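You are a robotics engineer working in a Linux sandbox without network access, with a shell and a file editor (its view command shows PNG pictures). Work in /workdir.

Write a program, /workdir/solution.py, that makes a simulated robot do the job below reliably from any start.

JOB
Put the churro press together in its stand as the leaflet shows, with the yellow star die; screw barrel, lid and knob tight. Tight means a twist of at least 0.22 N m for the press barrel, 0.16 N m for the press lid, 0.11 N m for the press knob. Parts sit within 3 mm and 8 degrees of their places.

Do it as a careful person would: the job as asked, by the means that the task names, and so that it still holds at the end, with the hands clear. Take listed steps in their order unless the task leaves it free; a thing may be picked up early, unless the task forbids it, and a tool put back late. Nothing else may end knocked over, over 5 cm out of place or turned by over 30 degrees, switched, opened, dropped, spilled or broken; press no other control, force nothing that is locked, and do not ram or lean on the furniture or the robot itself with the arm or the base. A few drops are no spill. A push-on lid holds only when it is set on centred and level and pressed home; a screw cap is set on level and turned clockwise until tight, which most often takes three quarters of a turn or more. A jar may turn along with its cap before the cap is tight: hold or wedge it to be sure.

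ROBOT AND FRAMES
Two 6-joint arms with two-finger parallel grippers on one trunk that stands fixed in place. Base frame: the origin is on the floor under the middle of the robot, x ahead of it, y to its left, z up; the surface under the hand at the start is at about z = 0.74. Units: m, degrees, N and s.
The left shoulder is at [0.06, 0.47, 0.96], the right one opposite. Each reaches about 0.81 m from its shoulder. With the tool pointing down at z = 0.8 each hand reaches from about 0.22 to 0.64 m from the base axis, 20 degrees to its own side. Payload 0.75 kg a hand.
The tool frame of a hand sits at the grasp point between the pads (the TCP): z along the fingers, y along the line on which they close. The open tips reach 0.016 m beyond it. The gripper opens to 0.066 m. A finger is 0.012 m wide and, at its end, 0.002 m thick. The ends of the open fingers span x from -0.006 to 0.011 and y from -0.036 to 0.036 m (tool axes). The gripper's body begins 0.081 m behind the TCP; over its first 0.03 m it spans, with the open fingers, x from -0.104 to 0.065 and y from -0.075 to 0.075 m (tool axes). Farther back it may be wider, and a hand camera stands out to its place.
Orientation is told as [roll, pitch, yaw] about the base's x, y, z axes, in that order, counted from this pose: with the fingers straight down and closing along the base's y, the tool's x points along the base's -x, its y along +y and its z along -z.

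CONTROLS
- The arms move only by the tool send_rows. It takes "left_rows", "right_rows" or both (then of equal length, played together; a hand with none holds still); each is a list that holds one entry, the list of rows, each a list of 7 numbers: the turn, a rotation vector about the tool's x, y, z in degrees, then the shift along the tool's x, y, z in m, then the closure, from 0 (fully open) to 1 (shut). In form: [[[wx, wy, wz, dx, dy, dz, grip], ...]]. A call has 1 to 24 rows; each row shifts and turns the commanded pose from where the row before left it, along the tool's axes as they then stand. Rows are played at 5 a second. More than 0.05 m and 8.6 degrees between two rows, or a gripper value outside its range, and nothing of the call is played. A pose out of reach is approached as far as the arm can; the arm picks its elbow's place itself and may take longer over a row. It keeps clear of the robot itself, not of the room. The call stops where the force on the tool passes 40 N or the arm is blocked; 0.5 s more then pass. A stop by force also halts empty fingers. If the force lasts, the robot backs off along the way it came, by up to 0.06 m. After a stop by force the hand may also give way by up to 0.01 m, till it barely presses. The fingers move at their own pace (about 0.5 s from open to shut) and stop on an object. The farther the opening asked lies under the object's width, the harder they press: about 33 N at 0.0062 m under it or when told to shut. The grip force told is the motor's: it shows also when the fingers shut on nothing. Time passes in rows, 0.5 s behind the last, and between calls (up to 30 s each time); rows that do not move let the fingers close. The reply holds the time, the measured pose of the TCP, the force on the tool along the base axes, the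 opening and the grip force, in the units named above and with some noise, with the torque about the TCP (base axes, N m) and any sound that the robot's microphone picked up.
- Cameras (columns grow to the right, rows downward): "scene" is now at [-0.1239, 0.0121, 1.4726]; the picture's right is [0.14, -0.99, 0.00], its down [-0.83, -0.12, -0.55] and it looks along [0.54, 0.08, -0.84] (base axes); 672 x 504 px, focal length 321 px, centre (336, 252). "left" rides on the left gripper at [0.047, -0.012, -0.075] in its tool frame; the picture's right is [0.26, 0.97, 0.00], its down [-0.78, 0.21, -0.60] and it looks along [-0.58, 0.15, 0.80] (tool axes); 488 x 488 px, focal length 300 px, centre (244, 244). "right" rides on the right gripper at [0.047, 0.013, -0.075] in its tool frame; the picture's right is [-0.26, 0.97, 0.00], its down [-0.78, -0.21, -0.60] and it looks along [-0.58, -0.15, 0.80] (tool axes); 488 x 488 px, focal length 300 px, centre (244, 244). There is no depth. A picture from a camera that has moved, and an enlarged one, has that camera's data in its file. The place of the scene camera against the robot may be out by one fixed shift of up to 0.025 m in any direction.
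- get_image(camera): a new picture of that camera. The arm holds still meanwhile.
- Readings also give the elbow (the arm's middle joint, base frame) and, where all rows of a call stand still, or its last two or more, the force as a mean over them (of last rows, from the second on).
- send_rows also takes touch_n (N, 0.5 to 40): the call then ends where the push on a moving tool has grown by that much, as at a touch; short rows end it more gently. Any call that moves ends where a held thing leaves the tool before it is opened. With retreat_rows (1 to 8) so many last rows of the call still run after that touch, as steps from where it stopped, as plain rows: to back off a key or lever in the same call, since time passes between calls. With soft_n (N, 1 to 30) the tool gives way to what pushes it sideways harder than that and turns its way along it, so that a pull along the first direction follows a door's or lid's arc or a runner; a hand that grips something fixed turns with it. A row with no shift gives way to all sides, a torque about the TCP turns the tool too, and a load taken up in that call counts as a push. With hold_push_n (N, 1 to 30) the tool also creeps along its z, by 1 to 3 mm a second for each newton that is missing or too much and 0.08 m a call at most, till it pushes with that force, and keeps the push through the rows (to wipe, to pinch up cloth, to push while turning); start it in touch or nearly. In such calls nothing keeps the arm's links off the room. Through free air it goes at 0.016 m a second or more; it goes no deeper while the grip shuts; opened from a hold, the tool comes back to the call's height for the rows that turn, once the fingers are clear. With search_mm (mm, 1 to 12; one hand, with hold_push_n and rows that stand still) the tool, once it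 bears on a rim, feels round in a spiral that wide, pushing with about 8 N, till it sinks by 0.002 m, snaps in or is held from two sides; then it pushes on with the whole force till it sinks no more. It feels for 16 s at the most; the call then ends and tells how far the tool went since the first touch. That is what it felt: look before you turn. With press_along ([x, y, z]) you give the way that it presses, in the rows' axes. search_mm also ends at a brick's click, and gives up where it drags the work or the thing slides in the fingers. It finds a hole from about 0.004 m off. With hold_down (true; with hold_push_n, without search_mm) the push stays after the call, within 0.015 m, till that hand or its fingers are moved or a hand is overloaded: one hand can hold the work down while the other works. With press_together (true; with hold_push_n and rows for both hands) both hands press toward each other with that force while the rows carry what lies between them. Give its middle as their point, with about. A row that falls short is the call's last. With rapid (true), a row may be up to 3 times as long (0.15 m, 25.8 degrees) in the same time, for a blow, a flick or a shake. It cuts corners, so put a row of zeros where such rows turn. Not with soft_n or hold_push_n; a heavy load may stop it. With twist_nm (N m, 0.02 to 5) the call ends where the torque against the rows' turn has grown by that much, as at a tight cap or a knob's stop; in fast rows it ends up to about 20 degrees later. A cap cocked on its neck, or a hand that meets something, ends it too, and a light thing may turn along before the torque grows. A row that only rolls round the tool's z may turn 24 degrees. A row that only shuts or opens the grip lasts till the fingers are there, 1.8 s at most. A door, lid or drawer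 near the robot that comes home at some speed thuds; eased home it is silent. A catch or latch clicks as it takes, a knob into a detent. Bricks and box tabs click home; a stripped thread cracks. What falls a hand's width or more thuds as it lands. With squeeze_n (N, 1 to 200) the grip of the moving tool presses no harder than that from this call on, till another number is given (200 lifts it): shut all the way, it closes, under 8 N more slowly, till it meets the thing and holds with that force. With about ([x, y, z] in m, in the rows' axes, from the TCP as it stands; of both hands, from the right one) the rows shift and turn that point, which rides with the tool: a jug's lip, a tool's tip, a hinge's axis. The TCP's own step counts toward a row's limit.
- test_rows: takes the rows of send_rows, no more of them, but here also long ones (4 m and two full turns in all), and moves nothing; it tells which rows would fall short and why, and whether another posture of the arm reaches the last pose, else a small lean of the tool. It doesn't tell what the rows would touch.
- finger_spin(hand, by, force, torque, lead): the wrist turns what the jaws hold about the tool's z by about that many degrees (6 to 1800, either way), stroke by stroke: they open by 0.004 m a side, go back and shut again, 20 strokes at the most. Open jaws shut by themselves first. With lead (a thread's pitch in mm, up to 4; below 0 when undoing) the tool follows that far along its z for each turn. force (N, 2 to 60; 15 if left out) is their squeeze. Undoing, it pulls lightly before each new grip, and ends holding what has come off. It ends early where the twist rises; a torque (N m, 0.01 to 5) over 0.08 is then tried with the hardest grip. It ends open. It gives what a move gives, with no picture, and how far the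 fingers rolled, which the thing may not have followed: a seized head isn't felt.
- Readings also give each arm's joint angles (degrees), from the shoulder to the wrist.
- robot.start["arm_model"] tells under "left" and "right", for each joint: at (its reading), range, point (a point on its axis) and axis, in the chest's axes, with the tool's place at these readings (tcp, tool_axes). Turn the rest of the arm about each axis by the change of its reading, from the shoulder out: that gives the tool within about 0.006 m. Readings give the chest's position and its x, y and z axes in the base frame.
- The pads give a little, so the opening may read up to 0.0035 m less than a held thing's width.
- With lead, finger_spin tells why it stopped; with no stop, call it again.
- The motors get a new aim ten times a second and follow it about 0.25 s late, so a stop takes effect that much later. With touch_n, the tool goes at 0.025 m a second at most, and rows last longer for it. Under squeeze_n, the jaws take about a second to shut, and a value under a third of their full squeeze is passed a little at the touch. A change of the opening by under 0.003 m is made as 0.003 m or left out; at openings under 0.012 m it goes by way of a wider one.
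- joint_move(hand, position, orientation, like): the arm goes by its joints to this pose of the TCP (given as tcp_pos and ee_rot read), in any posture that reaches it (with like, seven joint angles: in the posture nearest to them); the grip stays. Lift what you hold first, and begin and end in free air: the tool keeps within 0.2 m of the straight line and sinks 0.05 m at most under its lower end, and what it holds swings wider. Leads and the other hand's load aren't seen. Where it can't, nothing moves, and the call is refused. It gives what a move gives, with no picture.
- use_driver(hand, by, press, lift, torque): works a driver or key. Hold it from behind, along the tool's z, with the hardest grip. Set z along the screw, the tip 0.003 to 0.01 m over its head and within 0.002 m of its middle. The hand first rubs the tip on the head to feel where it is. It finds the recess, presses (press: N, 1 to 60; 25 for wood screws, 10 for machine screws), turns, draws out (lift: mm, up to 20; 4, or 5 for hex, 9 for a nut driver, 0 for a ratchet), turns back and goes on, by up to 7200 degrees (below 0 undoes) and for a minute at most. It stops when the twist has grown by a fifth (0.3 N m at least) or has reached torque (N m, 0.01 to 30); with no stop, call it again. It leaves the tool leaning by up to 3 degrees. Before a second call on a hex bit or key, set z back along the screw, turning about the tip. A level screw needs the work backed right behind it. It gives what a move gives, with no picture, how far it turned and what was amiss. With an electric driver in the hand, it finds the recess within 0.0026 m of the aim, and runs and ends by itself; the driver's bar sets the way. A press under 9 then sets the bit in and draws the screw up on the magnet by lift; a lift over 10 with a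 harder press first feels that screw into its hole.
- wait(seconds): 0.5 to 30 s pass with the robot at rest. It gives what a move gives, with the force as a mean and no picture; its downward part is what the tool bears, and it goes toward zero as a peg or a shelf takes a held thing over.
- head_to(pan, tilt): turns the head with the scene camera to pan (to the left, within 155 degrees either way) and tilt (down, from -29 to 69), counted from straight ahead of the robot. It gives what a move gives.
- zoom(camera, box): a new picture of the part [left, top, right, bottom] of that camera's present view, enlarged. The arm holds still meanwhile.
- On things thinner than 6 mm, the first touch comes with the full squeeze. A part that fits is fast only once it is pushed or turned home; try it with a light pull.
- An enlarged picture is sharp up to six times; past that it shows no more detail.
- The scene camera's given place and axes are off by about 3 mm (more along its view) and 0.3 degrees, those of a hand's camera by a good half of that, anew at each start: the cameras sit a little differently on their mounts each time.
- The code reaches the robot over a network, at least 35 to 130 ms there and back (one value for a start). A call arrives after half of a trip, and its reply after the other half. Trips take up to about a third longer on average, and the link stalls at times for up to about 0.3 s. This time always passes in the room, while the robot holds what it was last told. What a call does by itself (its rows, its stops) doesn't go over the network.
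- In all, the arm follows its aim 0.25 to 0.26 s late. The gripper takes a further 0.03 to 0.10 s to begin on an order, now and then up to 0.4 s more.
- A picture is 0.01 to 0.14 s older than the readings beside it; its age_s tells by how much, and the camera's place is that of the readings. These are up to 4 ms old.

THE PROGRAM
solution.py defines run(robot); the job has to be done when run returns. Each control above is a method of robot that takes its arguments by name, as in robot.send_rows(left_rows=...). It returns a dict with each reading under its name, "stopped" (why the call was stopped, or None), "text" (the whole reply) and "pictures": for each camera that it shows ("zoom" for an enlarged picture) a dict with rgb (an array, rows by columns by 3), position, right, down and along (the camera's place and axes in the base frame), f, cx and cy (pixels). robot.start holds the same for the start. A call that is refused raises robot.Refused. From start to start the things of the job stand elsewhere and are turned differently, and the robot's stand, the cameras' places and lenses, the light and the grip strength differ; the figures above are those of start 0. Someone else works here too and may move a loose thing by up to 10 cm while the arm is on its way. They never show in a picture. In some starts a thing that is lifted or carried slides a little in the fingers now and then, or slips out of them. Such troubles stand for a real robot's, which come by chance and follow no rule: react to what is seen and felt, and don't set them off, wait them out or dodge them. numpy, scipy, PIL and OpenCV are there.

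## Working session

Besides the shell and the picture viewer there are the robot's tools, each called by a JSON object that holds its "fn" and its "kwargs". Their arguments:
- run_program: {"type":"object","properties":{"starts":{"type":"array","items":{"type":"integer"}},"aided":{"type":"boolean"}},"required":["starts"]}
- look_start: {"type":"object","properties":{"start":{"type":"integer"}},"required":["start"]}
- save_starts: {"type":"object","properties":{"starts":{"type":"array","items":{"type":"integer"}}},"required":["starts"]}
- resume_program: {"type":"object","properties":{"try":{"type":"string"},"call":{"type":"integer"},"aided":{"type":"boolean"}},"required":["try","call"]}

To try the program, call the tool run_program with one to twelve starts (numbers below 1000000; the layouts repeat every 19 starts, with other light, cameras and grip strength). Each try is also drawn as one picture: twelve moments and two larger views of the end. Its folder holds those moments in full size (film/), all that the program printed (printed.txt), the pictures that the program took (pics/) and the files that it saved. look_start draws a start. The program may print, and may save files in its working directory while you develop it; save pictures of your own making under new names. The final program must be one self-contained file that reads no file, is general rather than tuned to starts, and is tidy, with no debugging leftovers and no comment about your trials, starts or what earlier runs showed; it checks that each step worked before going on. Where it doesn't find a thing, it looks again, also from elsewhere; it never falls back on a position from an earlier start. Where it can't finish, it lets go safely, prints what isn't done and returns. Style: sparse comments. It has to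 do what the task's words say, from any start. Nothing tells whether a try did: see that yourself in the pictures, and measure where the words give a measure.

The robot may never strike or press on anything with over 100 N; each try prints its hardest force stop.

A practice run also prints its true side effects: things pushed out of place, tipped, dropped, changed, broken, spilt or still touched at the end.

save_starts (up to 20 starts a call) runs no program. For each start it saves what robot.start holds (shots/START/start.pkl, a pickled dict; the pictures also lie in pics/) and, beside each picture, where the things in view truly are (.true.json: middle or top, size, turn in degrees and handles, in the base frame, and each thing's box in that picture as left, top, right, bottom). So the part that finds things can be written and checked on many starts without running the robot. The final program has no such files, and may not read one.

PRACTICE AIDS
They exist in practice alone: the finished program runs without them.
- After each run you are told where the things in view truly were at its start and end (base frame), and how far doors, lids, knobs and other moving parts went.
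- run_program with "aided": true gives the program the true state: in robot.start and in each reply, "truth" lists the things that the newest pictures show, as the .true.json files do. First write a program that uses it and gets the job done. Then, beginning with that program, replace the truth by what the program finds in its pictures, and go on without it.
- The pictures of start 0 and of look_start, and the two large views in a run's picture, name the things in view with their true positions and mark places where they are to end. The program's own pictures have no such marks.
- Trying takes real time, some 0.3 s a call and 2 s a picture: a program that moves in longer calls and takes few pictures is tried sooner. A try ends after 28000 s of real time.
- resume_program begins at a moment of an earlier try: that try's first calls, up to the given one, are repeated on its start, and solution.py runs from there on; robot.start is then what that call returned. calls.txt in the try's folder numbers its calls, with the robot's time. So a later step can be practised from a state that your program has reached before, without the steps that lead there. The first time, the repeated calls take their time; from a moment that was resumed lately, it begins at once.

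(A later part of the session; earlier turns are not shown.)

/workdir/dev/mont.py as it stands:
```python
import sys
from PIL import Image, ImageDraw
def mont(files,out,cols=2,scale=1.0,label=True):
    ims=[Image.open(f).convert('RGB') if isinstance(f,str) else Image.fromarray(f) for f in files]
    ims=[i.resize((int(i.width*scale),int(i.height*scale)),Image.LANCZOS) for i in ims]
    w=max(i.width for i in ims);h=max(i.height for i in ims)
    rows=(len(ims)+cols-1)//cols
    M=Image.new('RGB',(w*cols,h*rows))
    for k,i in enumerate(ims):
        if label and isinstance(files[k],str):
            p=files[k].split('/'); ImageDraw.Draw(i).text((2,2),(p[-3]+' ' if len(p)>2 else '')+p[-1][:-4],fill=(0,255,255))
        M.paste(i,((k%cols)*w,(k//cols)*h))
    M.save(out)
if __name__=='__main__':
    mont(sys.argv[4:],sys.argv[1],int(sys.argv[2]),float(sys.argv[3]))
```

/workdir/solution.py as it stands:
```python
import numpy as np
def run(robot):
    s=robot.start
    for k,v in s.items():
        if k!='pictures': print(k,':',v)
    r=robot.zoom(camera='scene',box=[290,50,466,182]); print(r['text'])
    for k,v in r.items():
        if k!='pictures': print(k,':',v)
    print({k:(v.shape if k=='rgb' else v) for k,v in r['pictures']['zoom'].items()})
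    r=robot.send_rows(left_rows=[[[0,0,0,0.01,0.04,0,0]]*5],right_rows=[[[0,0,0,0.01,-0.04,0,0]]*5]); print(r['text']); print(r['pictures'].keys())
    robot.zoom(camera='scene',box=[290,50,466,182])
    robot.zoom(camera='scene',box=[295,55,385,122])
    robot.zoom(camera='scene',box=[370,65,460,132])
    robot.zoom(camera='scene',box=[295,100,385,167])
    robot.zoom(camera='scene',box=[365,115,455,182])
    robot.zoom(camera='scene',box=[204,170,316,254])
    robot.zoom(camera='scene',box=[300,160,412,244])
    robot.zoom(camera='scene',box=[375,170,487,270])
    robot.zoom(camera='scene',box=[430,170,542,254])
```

View /workdir/v/a.png

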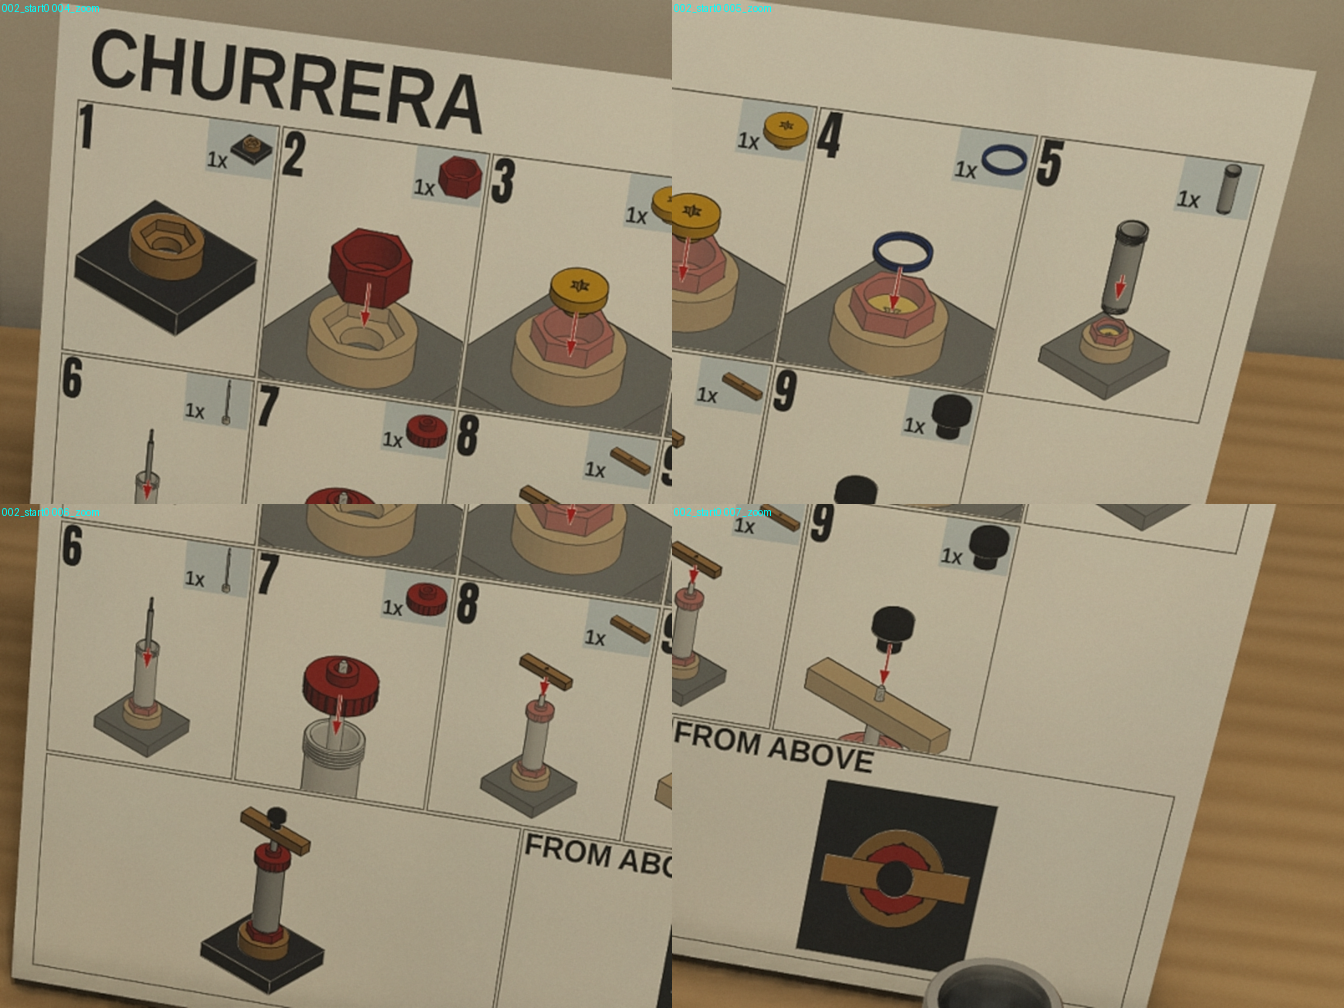

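View /workdir/v/b.png

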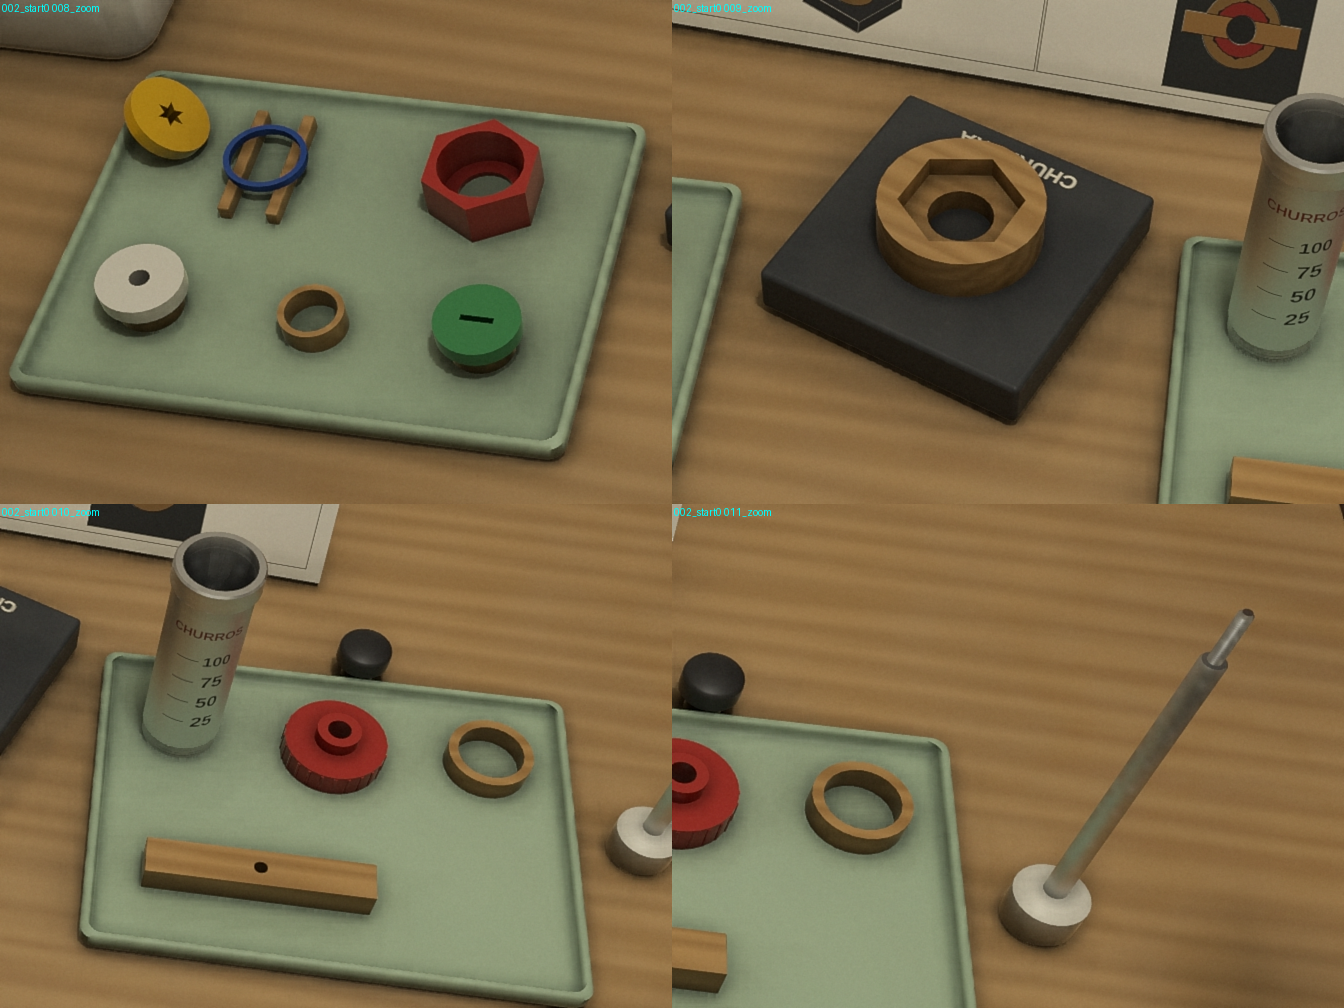

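```bash
cd /workdir; cat > dev/lay.py <<'EOF'
import json,pickle
names=['press stand','nozzle ring','star die','sealing ring','press barrel','press piston','press lid','handle bar','press knob','nozzle tray','barrel tray','churro press leaflet','flat die','round die']
D={}
for s in range(19):
    T={}
    for c in ['left','right','scene']:
        for t in json.load(open(f'shots/{s}/pics/000_{c}.true.json'))['things']: T[t['name']]=t
    D[s]=T
for n in names:
    print(n, set(tuple(D[s][n]['size']) for s in D if n in D[s]))
    print('  '+' | '.join(f"{s}:{D[s][n]['centre'][0]:.3f},{D[s][n]['centre'][1]:.3f},{D[s][n]['centre'][2]:.3f} y{D[s][n]['yaw']:.0f}"+(f" T{D[s][n]['tilt']}" if D[s][n]['tilt'] else '') if n in D[s] else f'{s}:--' for s in D))
print(set(n for s in D for n in D[s])-set(names))
for s in range(19):
    p=pickle.load(open(f'shots/{s}/start.pkl','rb'))
    print(s,p['left_tcp_pos'],p['right_tcp_pos'],p['head pan, tilt'],p['pictures']['scene']['position'],p['pictures']['scene']['f'],p['pictures']['left']['f'],p['chest position'])
EOF
python3 dev/lay.py; python3 - <<'EOF'
import sys; sys.path.insert(0,'/workdir/dev')
from mont import *
import numpy as np
ims=[np.array(Image.open(f'/workdir/shots/{s}/pics/000_scene.png').convert('RGB'))[40:320,100:600] for s in range(1,13)]
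mont(ims,'/workdir/v/a.png',3)
EOF
```

```text
press stand {(0.14, 0.14, 0.051)}
  0:0.506,0.087,0.765 y68 | 1:0.458,0.028,0.765 y-96 | 2:0.484,-0.013,0.765 y-95 | 3:0.329,-0.011,0.765 y-3 | 4:0.377,0.080,0.765 y-173 | 5:0.373,0.210,0.765 y-86 | 6:0.519,0.055,0.765 y96 | 7:0.294,0.042,0.765 y-76 | 8:0.535,0.040,0.765 y75 | 9:0.411,0.098,0.765 y86 | 10:0.341,0.147,0.765 y-69 | 11:0.577,0.028,0.765 y80 | 12:0.430,-0.002,0.765 y-179 | 13:0.481,0.143,0.765 y177 | 14:0.474,-0.012,0.765 y92 | 15:0.504,0.001,0.765 y-81 | 16:0.460,0.046,0.765 y-88 | 17:0.524,0.131,0.765 y180 | 18:0.367,0.139,0.765 y-20
nozzle ring {(0.051, 0.059, 0.024)}
  0:0.483,0.270,0.758 y-90 | 1:0.472,0.235,0.758 y-54 | 2:0.475,0.133,0.758 y82 | 3:0.452,0.164,0.758 y47 | 4:0.503,0.302,0.758 y176 | 5:0.370,0.362,0.758 y158 | 6:0.475,0.249,0.758 y8 | 7:0.383,0.220,0.758 y-90 | 8:0.487,0.246,0.758 y-166 | 9:0.472,0.307,0.758 y-13 | 10:0.383,0.320,0.758 y-90 | 11:0.533,0.220,0.758 y-90 | 12:0.504,0.170,0.758 y177 | 13:0.454,0.318,0.758 y14 | 14:0.426,0.169,0.758 y-91 | 15:0.494,0.212,0.758 y95 | 16:0.476,0.254,0.758 y-1 | 17:0.534,0.341,0.758 y-135 | 18:0.419,0.360,0.758 y-162
star die {(0.041, 0.041, 0.018)}
  0:0.496,0.436,0.759 y73 T42 | 1:0.305,0.298,0.749 y177 | 2:0.311,0.270,0.749 y45 | 3:0.343,0.230,0.758 y-90 | 4:0.310,0.349,0.749 y72 | 5:0.355,0.535,0.755 y-2 | 6:0.325,0.312,0.750 y151 T8 | 7:0.254,0.284,0.755 y-82 | 8:0.366,0.279,0.756 y28 T8 | 9:0.372,0.346,0.756 y134 T9 | 10:0.293,0.380,0.758 y-90 | 11:0.375,0.299,0.750 y126 T8 | 12:0.418,0.237,0.756 y114 T9 | 13:0.259,0.412,0.749 y-107 | 14:0.404,0.343,0.755 y-2 | 15:0.385,0.230,0.758 y-90 | 16:0.322,0.311,0.750 y-53 T7 | 17:0.443,0.380,0.758 y-90 | 18:0.343,0.380,0.758 y-90
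sealing ring {(0.041, 0.041, 0.004)}
  0:0.483,0.380,0.756 y-90 | 1:0.483,0.330,0.756 y-90 | 2:0.483,0.280,0.756 y-90 | 3:0.433,0.280,0.756 y-90 | 4:0.483,0.380,0.756 y-90 | 5:0.383,0.480,0.756 y-90 | 6:0.483,0.330,0.756 y-90 | 7:0.383,0.330,0.756 y-90 | 8:0.483,0.330,0.756 y-90 | 9:0.483,0.380,0.756 y-90 | 10:0.383,0.430,0.756 y-90 | 11:0.533,0.330,0.756 y-90 | 12:0.533,0.280,0.756 y-90 | 13:0.433,0.430,0.756 y-90 | 14:0.428,0.279,0.756 y-91 | 15:0.475,0.279,0.756 y-90 | 16:0.482,0.326,0.756 y-90 | 17:0.533,0.430,0.756 y-90 | 18:0.433,0.430,0.756 y-90
press barrel {(0.047, 0.047, 0.13)}
  0:0.488,-0.065,0.811 y-90 | 1:0.491,-0.102,0.811 y19 | 2:0.445,-0.160,0.811 y-32 | 3:0.444,-0.146,0.811 y-69 | 4:0.491,-0.061,0.811 y-90 | 5:0.339,0.041,0.811 y171 | 6:0.491,-0.113,0.811 y-93 | 7:0.402,-0.172,0.768 y79 T89 | 8:0.454,-0.103,0.811 y20 | 9:0.453,-0.061,0.768 y-114 T90 | 10:0.317,-0.009,0.768 y172 T89 | 11:0.560,-0.107,0.811 y-117 | 12:0.538,-0.165,0.811 y-90 | 13:0.443,-0.051,0.811 y-90 | 14:0.443,-0.181,0.811 y83 | 15:0.469,-0.173,0.768 y-148 T89 | 16:0.491,-0.170,0.768 y95 T89 | 17:0.559,-0.001,0.811 y14 | 18:0.431,0.002,0.811 y-146
press piston {(0.034, 0.034, 0.196)}
  0:0.445,-0.316,0.838 y-177 | 1:0.557,-0.294,0.838 y165 | 2:0.530,-0.418,0.838 y57 | 3:0.424,-0.428,0.838 y-12 | 4:0.520,-0.327,0.838 y138 | 5:0.386,-0.075,0.844 y-23 | 6:0.505,-0.371,0.838 y-98 | 7:0.217,-0.378,0.838 y-133 | 8:0.410,-0.347,0.838 y90 | 9:0.363,-0.307,0.838 y71 | 10:0.208,-0.120,0.838 y-11 | 11:0.581,-0.374,0.838 y49 | 12:0.535,-0.262,0.844 y-174 | 13:0.321,-0.193,0.844 y56 | 14:0.269,-0.294,0.838 y43 | 15:0.510,-0.423,0.838 y179 | 16:0.517,-0.383,0.838 y-6 | 17:0.400,-0.286,0.838 y18 | 18:0.507,-0.199,0.838 y-159
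press lid {(0.056, 0.056, 0.022)}
  0:0.483,-0.150,0.757 y-90 | 1:0.499,-0.204,0.757 y58 | 2:0.421,-0.437,0.751 y103 | 3:0.292,-0.417,0.751 y98 | 4:0.487,-0.146,0.757 y-90 | 5:0.397,-0.224,0.751 y56 | 6:0.467,-0.216,0.757 y-22 | 7:0.424,-0.384,0.751 y105 | 8:0.514,-0.366,0.751 y-124 | 9:0.476,-0.170,0.757 y-132 | 10:0.383,-0.100,0.757 y-90 | 11:0.510,-0.233,0.757 y108 | 12:0.553,-0.408,0.751 y26 | 13:0.401,-0.176,0.757 y103 | 14:0.454,-0.273,0.757 y-171 | 15:0.371,-0.432,0.751 y-16 | 16:0.412,-0.386,0.751 y-123 | 17:0.535,-0.117,0.757 y25 | 18:0.466,-0.284,0.751 y160
handle bar {(0.12, 0.022, 0.016)}
  0:0.388,-0.110,0.754 y-90 | 1:0.403,-0.188,0.754 y61 | 2:0.388,-0.210,0.754 y-90 | 3:0.338,-0.210,0.754 y-90 | 4:0.383,-0.084,0.754 y107 | 5:0.288,-0.010,0.754 y-90 | 6:0.388,-0.152,0.754 y-93 | 7:0.288,-0.160,0.754 y-90 | 8:0.388,-0.160,0.754 y-90 | 9:0.386,-0.118,0.754 y-87 | 10:0.226,0.018,0.748 y-89 | 11:0.438,-0.160,0.754 y-90 | 12:0.438,-0.210,0.754 y-90 | 13:0.341,-0.070,0.754 y-90 | 14:0.338,-0.210,0.754 y-90 | 15:0.388,-0.210,0.754 y-90 | 16:0.402,-0.166,0.754 y50 | 17:0.438,-0.060,0.754 y-90 | 18:0.338,-0.060,0.754 y-90
press knob {(0.03, 0.03, 0.027)}
  0:0.551,-0.167,0.753 y-34 | 1:0.330,-0.340,0.753 y135 | 2:0.327,-0.320,0.753 y85 | 3:0.479,-0.425,0.753 y-166 | 4:0.347,-0.331,0.753 y36 | 5:0.264,-0.157,0.759 y-132 | 6:0.427,-0.382,0.753 y-90 | 7:0.227,-0.297,0.753 y-85 | 8:0.304,-0.247,0.753 y160 | 9:0.445,-0.292,0.753 y40 | 10:0.420,-0.216,0.759 y155 | 11:0.362,-0.275,0.753 y-176 | 12:0.410,-0.318,0.759 y151 | 13:0.256,-0.174,0.753 y-53 | 14:0.359,-0.416,0.753 y118 | 15:0.278,-0.313,0.753 y152 | 16:0.494,-0.248,0.759 y-110 | 17:0.322,-0.234,0.753 y66 | 18:0.305,-0.174,0.759 y-26
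nozzle tray {(0.26, 0.2, 0.018)}
  0:0.438,0.330,0.749 y-90 | 1:0.438,0.280,0.749 y-90 | 2:0.438,0.230,0.749 y-90 | 3:0.388,0.230,0.749 y-90 | 4:0.438,0.330,0.749 y-90 | 5:0.338,0.430,0.749 y-90 | 6:0.438,0.280,0.749 y-90 | 7:0.338,0.280,0.749 y-90 | 8:0.438,0.280,0.749 y-90 | 9:0.438,0.330,0.749 y-90 | 10:0.338,0.380,0.749 y-90 | 11:0.488,0.280,0.749 y-90 | 12:0.488,0.230,0.749 y-90 | 13:0.388,0.380,0.749 y-90 | 14:0.382,0.229,0.749 y-91 | 15:0.430,0.229,0.749 y-90 | 16:0.437,0.276,0.749 y-90 | 17:0.488,0.380,0.749 y-90 | 18:0.388,0.380,0.749 y-90
barrel tray {(0.26, 0.2, 0.018)}
  0:0.438,-0.150,0.749 y-90 | 1:0.438,-0.200,0.749 y-90 | 2:0.438,-0.250,0.749 y-90 | 3:0.388,-0.250,0.749 y-90 | 4:0.442,-0.146,0.749 y-90 | 5:0.338,-0.050,0.749 y-90 | 6:0.436,-0.195,0.749 y-93 | 7:0.338,-0.200,0.749 y-90 | 8:0.438,-0.200,0.749 y-90 | 9:0.438,-0.150,0.749 y-90 | 10:0.338,-0.100,0.749 y-90 | 11:0.488,-0.200,0.749 y-90 | 12:0.488,-0.250,0.749 y-90 | 13:0.393,-0.136,0.749 y-90 | 14:0.388,-0.250,0.749 y-90 | 15:0.438,-0.250,0.749 y-90 | 16:0.438,-0.200,0.749 y-90 | 17:0.488,-0.100,0.749 y-90 | 18:0.388,-0.100,0.749 y-90
churro press leaflet {(0.42, 0.193, 0.265)}
  0:0.732,0.056,0.873 y-95 | 1:-- | 2:-- | 3:0.687,-0.044,0.873 y-93 | 4:-- | 5:0.635,0.152,0.873 y-94 | 6:0.732,0.040,0.873 y-86 | 7:0.637,0.028,0.873 y-92 | 8:-- | 9:0.732,-0.038,0.873 y-87 | 10:0.638,0.140,0.873 y-90 | 11:-- | 12:-- | 13:0.682,0.106,0.873 y-87 | 14:-- | 15:-- | 16:-- | 17:-- | 18:0.687,0.090,0.873 y-100
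flat die {(0.041, 0.041, 0.018)}
  0:0.393,0.250,0.758 y-90 | 1:0.393,0.200,0.758 y-90 | 2:0.393,0.150,0.758 y-90 | 3:0.343,0.150,0.758 y-90 | 4:0.393,0.250,0.758 y-90 | 5:0.293,0.350,0.758 y-90 | 6:0.393,0.200,0.758 y-90 | 7:0.293,0.200,0.758 y-90 | 8:0.393,0.200,0.758 y-90 | 9:0.393,0.250,0.758 y-90 | 10:0.293,0.300,0.758 y-90 | 11:0.443,0.200,0.758 y-90 | 12:0.443,0.150,0.758 y-90 | 13:0.343,0.300,0.758 y-90 | 14:0.336,0.150,0.758 y-91 | 15:0.384,0.150,0.758 y-90 | 16:0.393,0.196,0.758 y-90 | 17:0.443,0.300,0.758 y-90 | 18:0.343,0.300,0.758 y-90
round die {(0.041, 0.041, 0.018)}
  0:0.393,0.410,0.758 y-90 | 1:0.393,0.360,0.758 y-90 | 2:0.393,0.310,0.758 y-90 | 3:0.343,0.310,0.758 y-90 | 4:-- | 5:0.293,0.510,0.758 y-90 | 6:0.393,0.360,0.758 y-90 | 7:0.293,0.360,0.758 y-90 | 8:0.393,0.360,0.758 y-90 | 9:0.393,0.410,0.758 y-90 | 10:0.293,0.460,0.758 y-90 | 11:0.443,0.360,0.758 y-90 | 12:0.443,0.310,0.758 y-90 | 13:0.343,0.460,0.758 y-90 | 14:0.338,0.310,0.758 y-91 | 15:0.385,0.310,0.758 y-90 | 16:0.392,0.356,0.758 y-90 | 17:0.443,0.460,0.758 y-90 | 18:0.343,0.460,0.758 y-90
{'yellow t-shirt', 'white wash basket'}
0 [0.3615, 0.2102, 0.9968] [0.3235, -0.1442, 1.0092] [8.2, 56.7] [-0.1239  0.0121  1.4726] 320.9 300.1 [-0.0, -0.0, 0.9599]
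1 [0.2799, 0.0783, 1.0784] [0.4231, -0.2863, 1.0452] [3.6, 52.4] [-0.1171  0.0057  1.4792] 297.0 300.1 [-0.0001, 0.0, 0.9601]
2 [0.284, 0.0615, 1.0481] [0.3671, -0.2809, 1.061] [1.9, 62.1] [-0.1312  0.0025  1.4651] 278.3 300.1 [0.0001, 0.0, 0.9599]
3 [0.3518, 0.036, 0.9633] [0.3849, -0.4162, 1.0747] [-16.1, 52.4] [-0.1205 -0.0249  1.4791] 251.3 300.1 [-0.0002, 0.0001, 0.96]
4 [0.2804, 0.0759, 1.0758] [0.3201, -0.1499, 1.0285] [-11.5, 45.3] [-0.1104 -0.0197  1.4908] 257.8 300.1 [-0.0001, 0.0001, 0.9599]
5 [0.3167, 0.3538, 1.005] [0.3521, -0.0365, 0.9618] [20.5, 62.5] [-0.1365  0.0263  1.4645] 337.9 300.1 [-0.0, -0.0, 0.9601]
6 [0.3391, 0.1014, 0.988] [0.4252, -0.2966, 1.0244] [4.1, 54.7] [-0.1204  0.0062  1.4756] 326.2 300.1 [0.0001, -0.0001, 0.96]
7 [0.3532, 0.0235, 0.9833] [0.33, -0.2577, 1.0406] [-0.2, 61.7] [-1.3050e-01 -2.0000e-04  1.4656e+00] 263.4 300.1 [0.0, -0.0001, 0.96]
8 [0.3323, 0.1237, 1.048] [0.3028, -0.1837, 1.0865] [-15.0, 50.3] [-0.1175 -0.024   1.4825] 269.4 300.1 [0.0001, -0.0001, 0.9601]
9 [0.3216, 0.1492, 1.0419] [0.3842, -0.2247, 1.035] [11.0, 65.3] [-0.1376  0.0135  1.4609] 254.8 300.1 [-0.0001, 0.0001, 0.9599]
10 [0.4585, 0.3432, 1.0019] [0.2822, -0.0682, 1.0608] [6.8, 66.3] [-0.1385  0.0082  1.4597] 322.3 300.1 [0.0002, 0.0001, 0.96]
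11 [0.3478, 0.0637, 0.9631] [0.3721, -0.1901, 0.9863] [4.9, 52.1] [-0.117   0.0078  1.4796] 322.5 300.1 [-0.0002, 0.0, 0.9601]
12 [0.3375, 0.1075, 1.0304] [0.3636, -0.207, 1.0247] [-5.9, 51.9] [-0.1168 -0.0094  1.48  ] 315.5 300.1 [-0.0, 0.0001, 0.9601]
13 [0.3505, 0.2289, 1.0216] [0.3366, -0.1098, 1.0321] [4.4, 56.8] [-0.1234  0.0065  1.4724] 327.8 300.1 [-0.0, 0.0001, 0.9598]
14 [0.2882, 0.0362, 1.0498] [0.4351, -0.3529, 1.0533] [5.8, 50.1] [-0.1145  0.0094  1.4828] 259.8 300.1 [-0.0, -0.0, 0.9599]
15 [0.2861, 0.0507, 1.0464] [0.3644, -0.3007, 1.0778] [-3.8, 43.0] [-0.1061 -0.0066  1.4948] 340.9 300.1 [0.0, -0.0, 0.9601]
16 [0.274, 0.0956, 1.0627] [0.3012, -0.1862, 1.0908] [2.6, 54.9] [-0.1205  0.0039  1.4753] 309.0 300.1 [-0.0, 0.0003, 0.9602]
17 [0.3196, 0.1531, 1.0594] [0.3217, -0.1485, 1.0282] [-5.7, 49.2] [-0.1134 -0.0093  1.4842] 259.1 300.1 [0.0001, 0.0002, 0.9599]
18 [0.2984, 0.1911, 1.09] [0.3407, -0.0968, 1.0048] [15.7, 61.0] [-0.1323  0.0211  1.4665] 261.9 300.1 [0.0001, 0.0002, 0.96]
```

View /workdir/v/a.png

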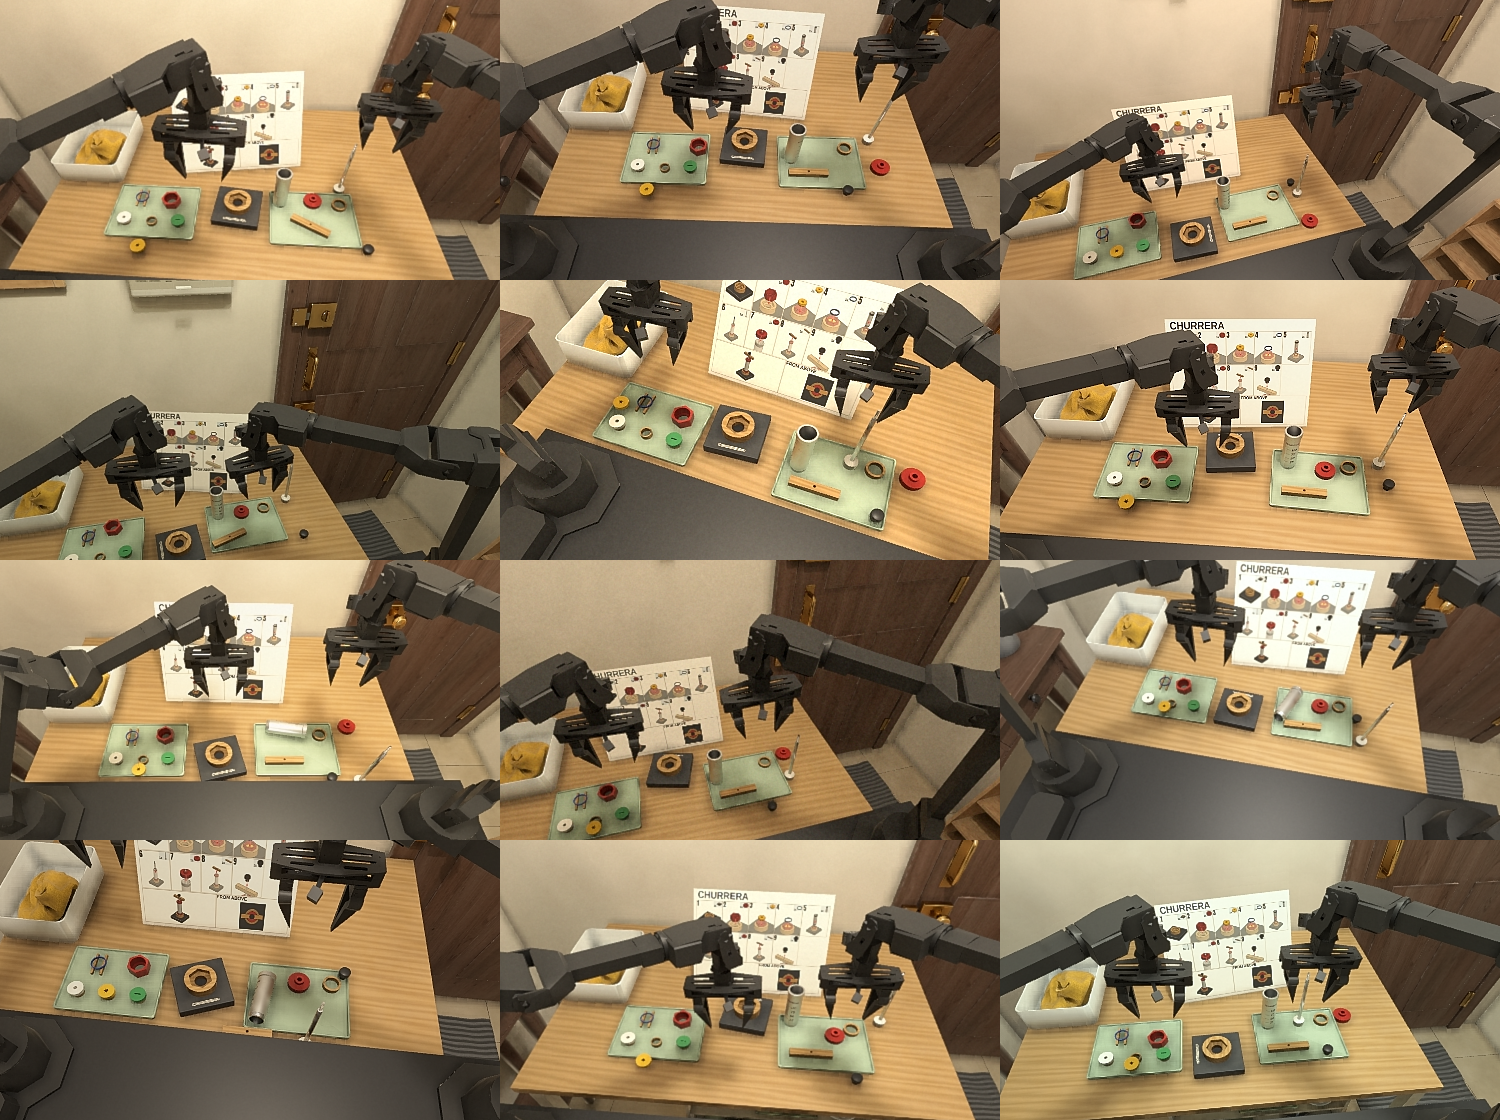

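```bash
cd /workdir; python3 -c "
import numpy,scipy,cv2,PIL,sys;print(numpy.__version__,scipy.__version__,cv2.__version__,PIL.__version__,sys.version)"; pip list 2>/dev/null | head -40
cat > dev/kin0.py <<'EOF'
import numpy as np, time, pickle, os
from scipy.spatial.transform import Rotation as Rot
np.set_printoptions(precision=4,suppress=True,linewidth=170)
DOWN=np.diag([-1.,1.,-1.])
def rv(v): return Rot.from_rotvec(v).as_matrix()
def logr(R): return Rot.from_matrix(R).as_rotvec()
def rx(a): return rv([a,0,0])
def ry(a): return rv([0,a,0])
def rz(a): return rv([0,0,a])
def pose(R,p):
    T=np.eye(4);T[:3,:3]=R;T[:3,3]=p;return T
def inv(T): return pose(T[:3,:3].T,-T[:3,:3].T@T[:3,3])
def read_pose(r,h):
    return pose(Rot.from_euler('xyz',r[h+'_ee_rot'],degrees=True).as_matrix()@DOWN,r[h+'_tcp_pos'])
def read_q(r,h):
    q=np.radians(np.delete(r[h+'_joint angles'],2))
    if h=='left': q=q*[-1,1,1,-1,1,-1]
    return q
def frames(q,h):
    s=1 if h=='left' else -1
    T=pose(rz(q[0]),[0.06,0.47*s,0.96]);F=[T]
    T=T@pose(ry(q[1]),[0,0,0]);F.append(T)
    T=T@pose(ry(q[2]-np.pi/2),[0.05955,0,0.3]);F.append(T)
    T=T@pose(rx(q[3]),[0.2,0,0]);F.append(T)
    T=T@pose(ry(q[4]),[0.1,0,0]);F.append(T)
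    T=T@pose(rx(q[5]),[0.1047,0,0]);F.append(T)
    T=T@pose(ry(np.pi/2),[0.095,0,0]);F.append(T)
    return F
def fk(q,h): return frames(q,h)[-1]
def rows_between(A,B,g,step=0.03,ang=7):
    d=B[:3,3]-A[:3,3];w=logr(A[:3,:3].T@B[:3,:3])
    n=int(max(1,np.ceil(np.linalg.norm(d)/step),np.ceil(np.degrees(np.linalg.norm(w))/ang)))
    rows=[]
    for i in range(n):
        R=A[:3,:3]@rv(w*i/n)
        rows.append([*map(float,np.degrees(w/n)),*map(float,R.T@d/n),g])
    return rows
EOF
cat dev/kin0.py > solution.py; cat >> solution.py <<'EOF'
def run(robot):
    print(os.getcwd(),os.cpu_count())
    h='left'
    r=robot.start
    C=read_pose(r,h)
    def show(tag,r):
        T=read_pose(r,h); F=fk(read_q(r,h),h)
        print(f"{tag:8s} t={r['clock']:5.1f} e={np.round((T[:3,3]-C[:3,3])*1000,1)} er={np.round(np.degrees(logr(T[:3,:3]@C[:3,:3].T)),1)} p={r[h+'_tcp_pos']} F={r[h+'_wrist_force']} M={r[h+'_moment']} fk={np.round((F[:3,3]-T[:3,3])*1000,1)}",r['stopped'] or '')
    def go(B,tag,g=0,**k):
        nonlocal C
        rows=rows_between(C,B,g,**k); C=B.copy()
        r=robot.send_rows(**{h+'_rows':[rows]}); show(tag,r); return r
    def sh(d,tag,**k):
        B=C.copy();B[:3,3]+=d;return go(B,tag,**k)
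    t=time.time()
    for i in range(3): sh([0,0,0],'zero')
    go(pose(rz(-0.7)@DOWN,[0.40,0.15,0.88]),'go')
    for i in range(3): sh([0,0,0],'zero')
    show('wait',robot.wait(seconds=3))
    for ax in range(3):
        for s in (1,-1):
            for i in range(8): sh(np.eye(3)[ax]*0.001*s,'xyz'[ax]+'+-'[s<0])
    print(time.time()-t)
    print(robot.test_rows(left_rows=[[[0,0,0,-0.1,0,0,0],[0,0,0,-0.03,0,0,0],[0,0,0,-0.01,0,0,0],[0,0,0,-0.1,0,0,0]]]))
EOF
```

```text
2.3.5 1.16.1 4.12.0 12.3.0 3.13.15 (main, Aug  5 2026, 12:25:43) [GCC 15.3.0]
```

{"fn": "run_program", "kwargs": {"starts": [0], "aided": true}}

```text
start 0: the program ran to its end; ended at 52 s after 57 calls; force stops 0; side effects: none; picture: runs/003_start0/film.png
truly, at the start (base frame, m): press stand middle [0.506, 0.087, 0.765], turned 68.0 degrees; nozzle ring middle [0.483, 0.27, 0.758], turned -90.0 degrees; star die middle [0.496, 0.436, 0.759], turned 73.0 degrees; sealing ring middle [0.483, 0.38, 0.756], turned -90.0 degrees; press piston middle [0.445, -0.316, 0.838], turned -177.0 degrees; handle bar middle [0.388, -0.11, 0.754], turned -90.0 degrees; press barrel middle [0.488, -0.065, 0.811], turned -90.0 degrees; press lid middle [0.483, -0.15, 0.757], turned -90.0 degrees; press knob middle [0.551, -0.167, 0.753], turned -34.0 degrees; flat die middle [0.393, 0.25, 0.758], turned -90.0 degrees; barrel tray middle [0.438, -0.15, 0.749], turned -90.0 degrees; nozzle tray middle [0.438, 0.33, 0.749], turned -90.0 degrees; round die middle [0.393, 0.41, 0.758], turned -90.0 degrees; churro press leaflet middle [0.732, 0.056, 0.873], turned -95.0 degrees
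truly, at the end (base frame, m): press stand middle [0.506, 0.087, 0.765], turned 68.0 degrees; nozzle ring middle [0.483, 0.27, 0.758], turned -90.0 degrees; star die middle [0.496, 0.436, 0.759], turned 73.0 degrees; sealing ring middle [0.483, 0.38, 0.756], turned -90.0 degrees; press piston middle [0.445, -0.316, 0.838], turned -177.0 degrees; handle bar middle [0.388, -0.11, 0.754], turned -90.0 degrees; press barrel middle [0.488, -0.065, 0.811], turned -90.0 degrees; press lid middle [0.483, -0.15, 0.757], turned -90.0 degrees; press knob middle [0.551, -0.167, 0.753], turned -34.0 degrees; flat die middle [0.393, 0.25, 0.758], turned -90.0 degrees; nozzle tray middle [0.438, 0.33, 0.749], turned -90.0 degrees; barrel tray middle [0.438, -0.15, 0.749], turned -90.0 degrees; round die middle [0.393, 0.41, 0.758], turned -90.0 degrees; churro press leaflet middle [0.732, 0.056, 0.873], turned -95.0 degrees
 0.1  0.  -2.5] er=[0.5 0.5 0.1] p=[0.4001, 0.15, 0.8775] F=[3.2, -3.1, 0.3] M=[0.21, 0.28, 0.06] fk=[ 0.4  0.2 -0.1] 
43.25004482269287
{'stopped': None, 'text': 'left hand would fall short: row 2, 3, 4 (row 2: the arm is stretched; short by 0.005 m and 0.0 degrees; no clear posture reaches the last pose from here)', 'left hand would fall short': 'row 2, 3, 4 (row 2: the arm is stretched; short by 0.005 m and 0.0 degrees; no clear posture reaches the last pose from here)', 'truth': [{'name': 'press stand', 'centre': [0.506, 0.087, 0.765], 'size': [0.14, 0.14, 0.051], 'yaw': 68.0, 'tilt': 0, 'foot_top_z': [0.74, 0.791]}, {'name': 'nozzle ring', 'centre': [0.483, 0.27, 0.758], 'size': [0.051, 0.059, 0.024], 'yaw': -90.0, 'tilt': 0, 'foot_top_z': [0.746, 0.77]}, {'name': 'star die', 'centre': [0.496, 0.436, 0.759], 'size': [0.041, 0.041, 0.018], 'yaw': 73.0, 'tilt':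 42, 'foot_top_z': [0.736, 0.782]}, {'name': 'sealing ring', 'centre': [0.483, 0.38, 0.756], 'size': [0.041, 0.041, 0.004], 'yaw': -90.0, 'tilt': 0, 'foot_top_z': [0.754, 0.758]}, {'name': 'press piston', 'centre': [0.445, -0.316, 0.838], 'size': [0.034, 0.034, 0.196], 'yaw': -177.0, 'tilt': 0, 'foot_top_z': [0.74, 0.936]}, {'name': 'handle bar', 'centre': [0.388, -0.11, 0.754], 'size': [0.12, 0.022, 0.016], 'yaw': -90.0, 'tilt': 0, 'foot_top_z': [0.746, 0.762]}, {'name': 'press barrel', 'centre': [0.488, -0.065, 0.811], 'size': [0.047, 0.047, 0.13], 'yaw': -90.0, 'tilt': 0, 'foot_top_z': [0.746, 0.876]}, {'name': 'press lid', 'centre': [0.483, -0.15, 0.757], 'size': [0.056, 0.056, 0.022], 'yaw': -90.0, 'tilt': 0, 'foot_top_z': [0.746, 0.768]}, {'name': 'press knob', 'centre': [0.551, -0.167, 0.753], 'size': [0.03, 0.03, 0.027], 'yaw': -34.0, 'tilt': 0, 'foot_top_z': [0.74, 0.767]}, {'name': 'flat die', 'centre': [0.393, 0.25, 0.758], 'size': [0.041, 0.041, 0.018], 'yaw': -90.0, 'tilt': 0, 'foot_top_z': [0.749, 0.767]}, {'name': 'nozzle tray', 'centre': [0.438, 0.33, 0.749], 'size': [0.26, 0.2, 0.018], 'yaw': -90.0, 'tilt': 0, 'foot_top_z': [0.74, 0.758]}, {'name': 'barrel tray', 'centre': [0.438, -0.15, 0.749], 'size': [0.26, 0.2, 0.018], 'yaw': -90.0, 'tilt': 0, 'foot_top_z': [0.74, 0.758]}, {'name': 'round die', 'centre': [0.393, 0.41, 0.758], 'size': [0.041, 0.041, 0.018], 'yaw': -90.0, 'tilt': 0, 'foot_top_z': [0.749, 0.767]}, {'name': 'churro press leaflet', 'centre': [0.732, 0.056, 0.873], 'size': [0.42, 0.193, 0.265], 'yaw': -95.0, 'tilt': 0, 'foot_top_z': [0.74, 1.005]}], 'pictures': {}}
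```

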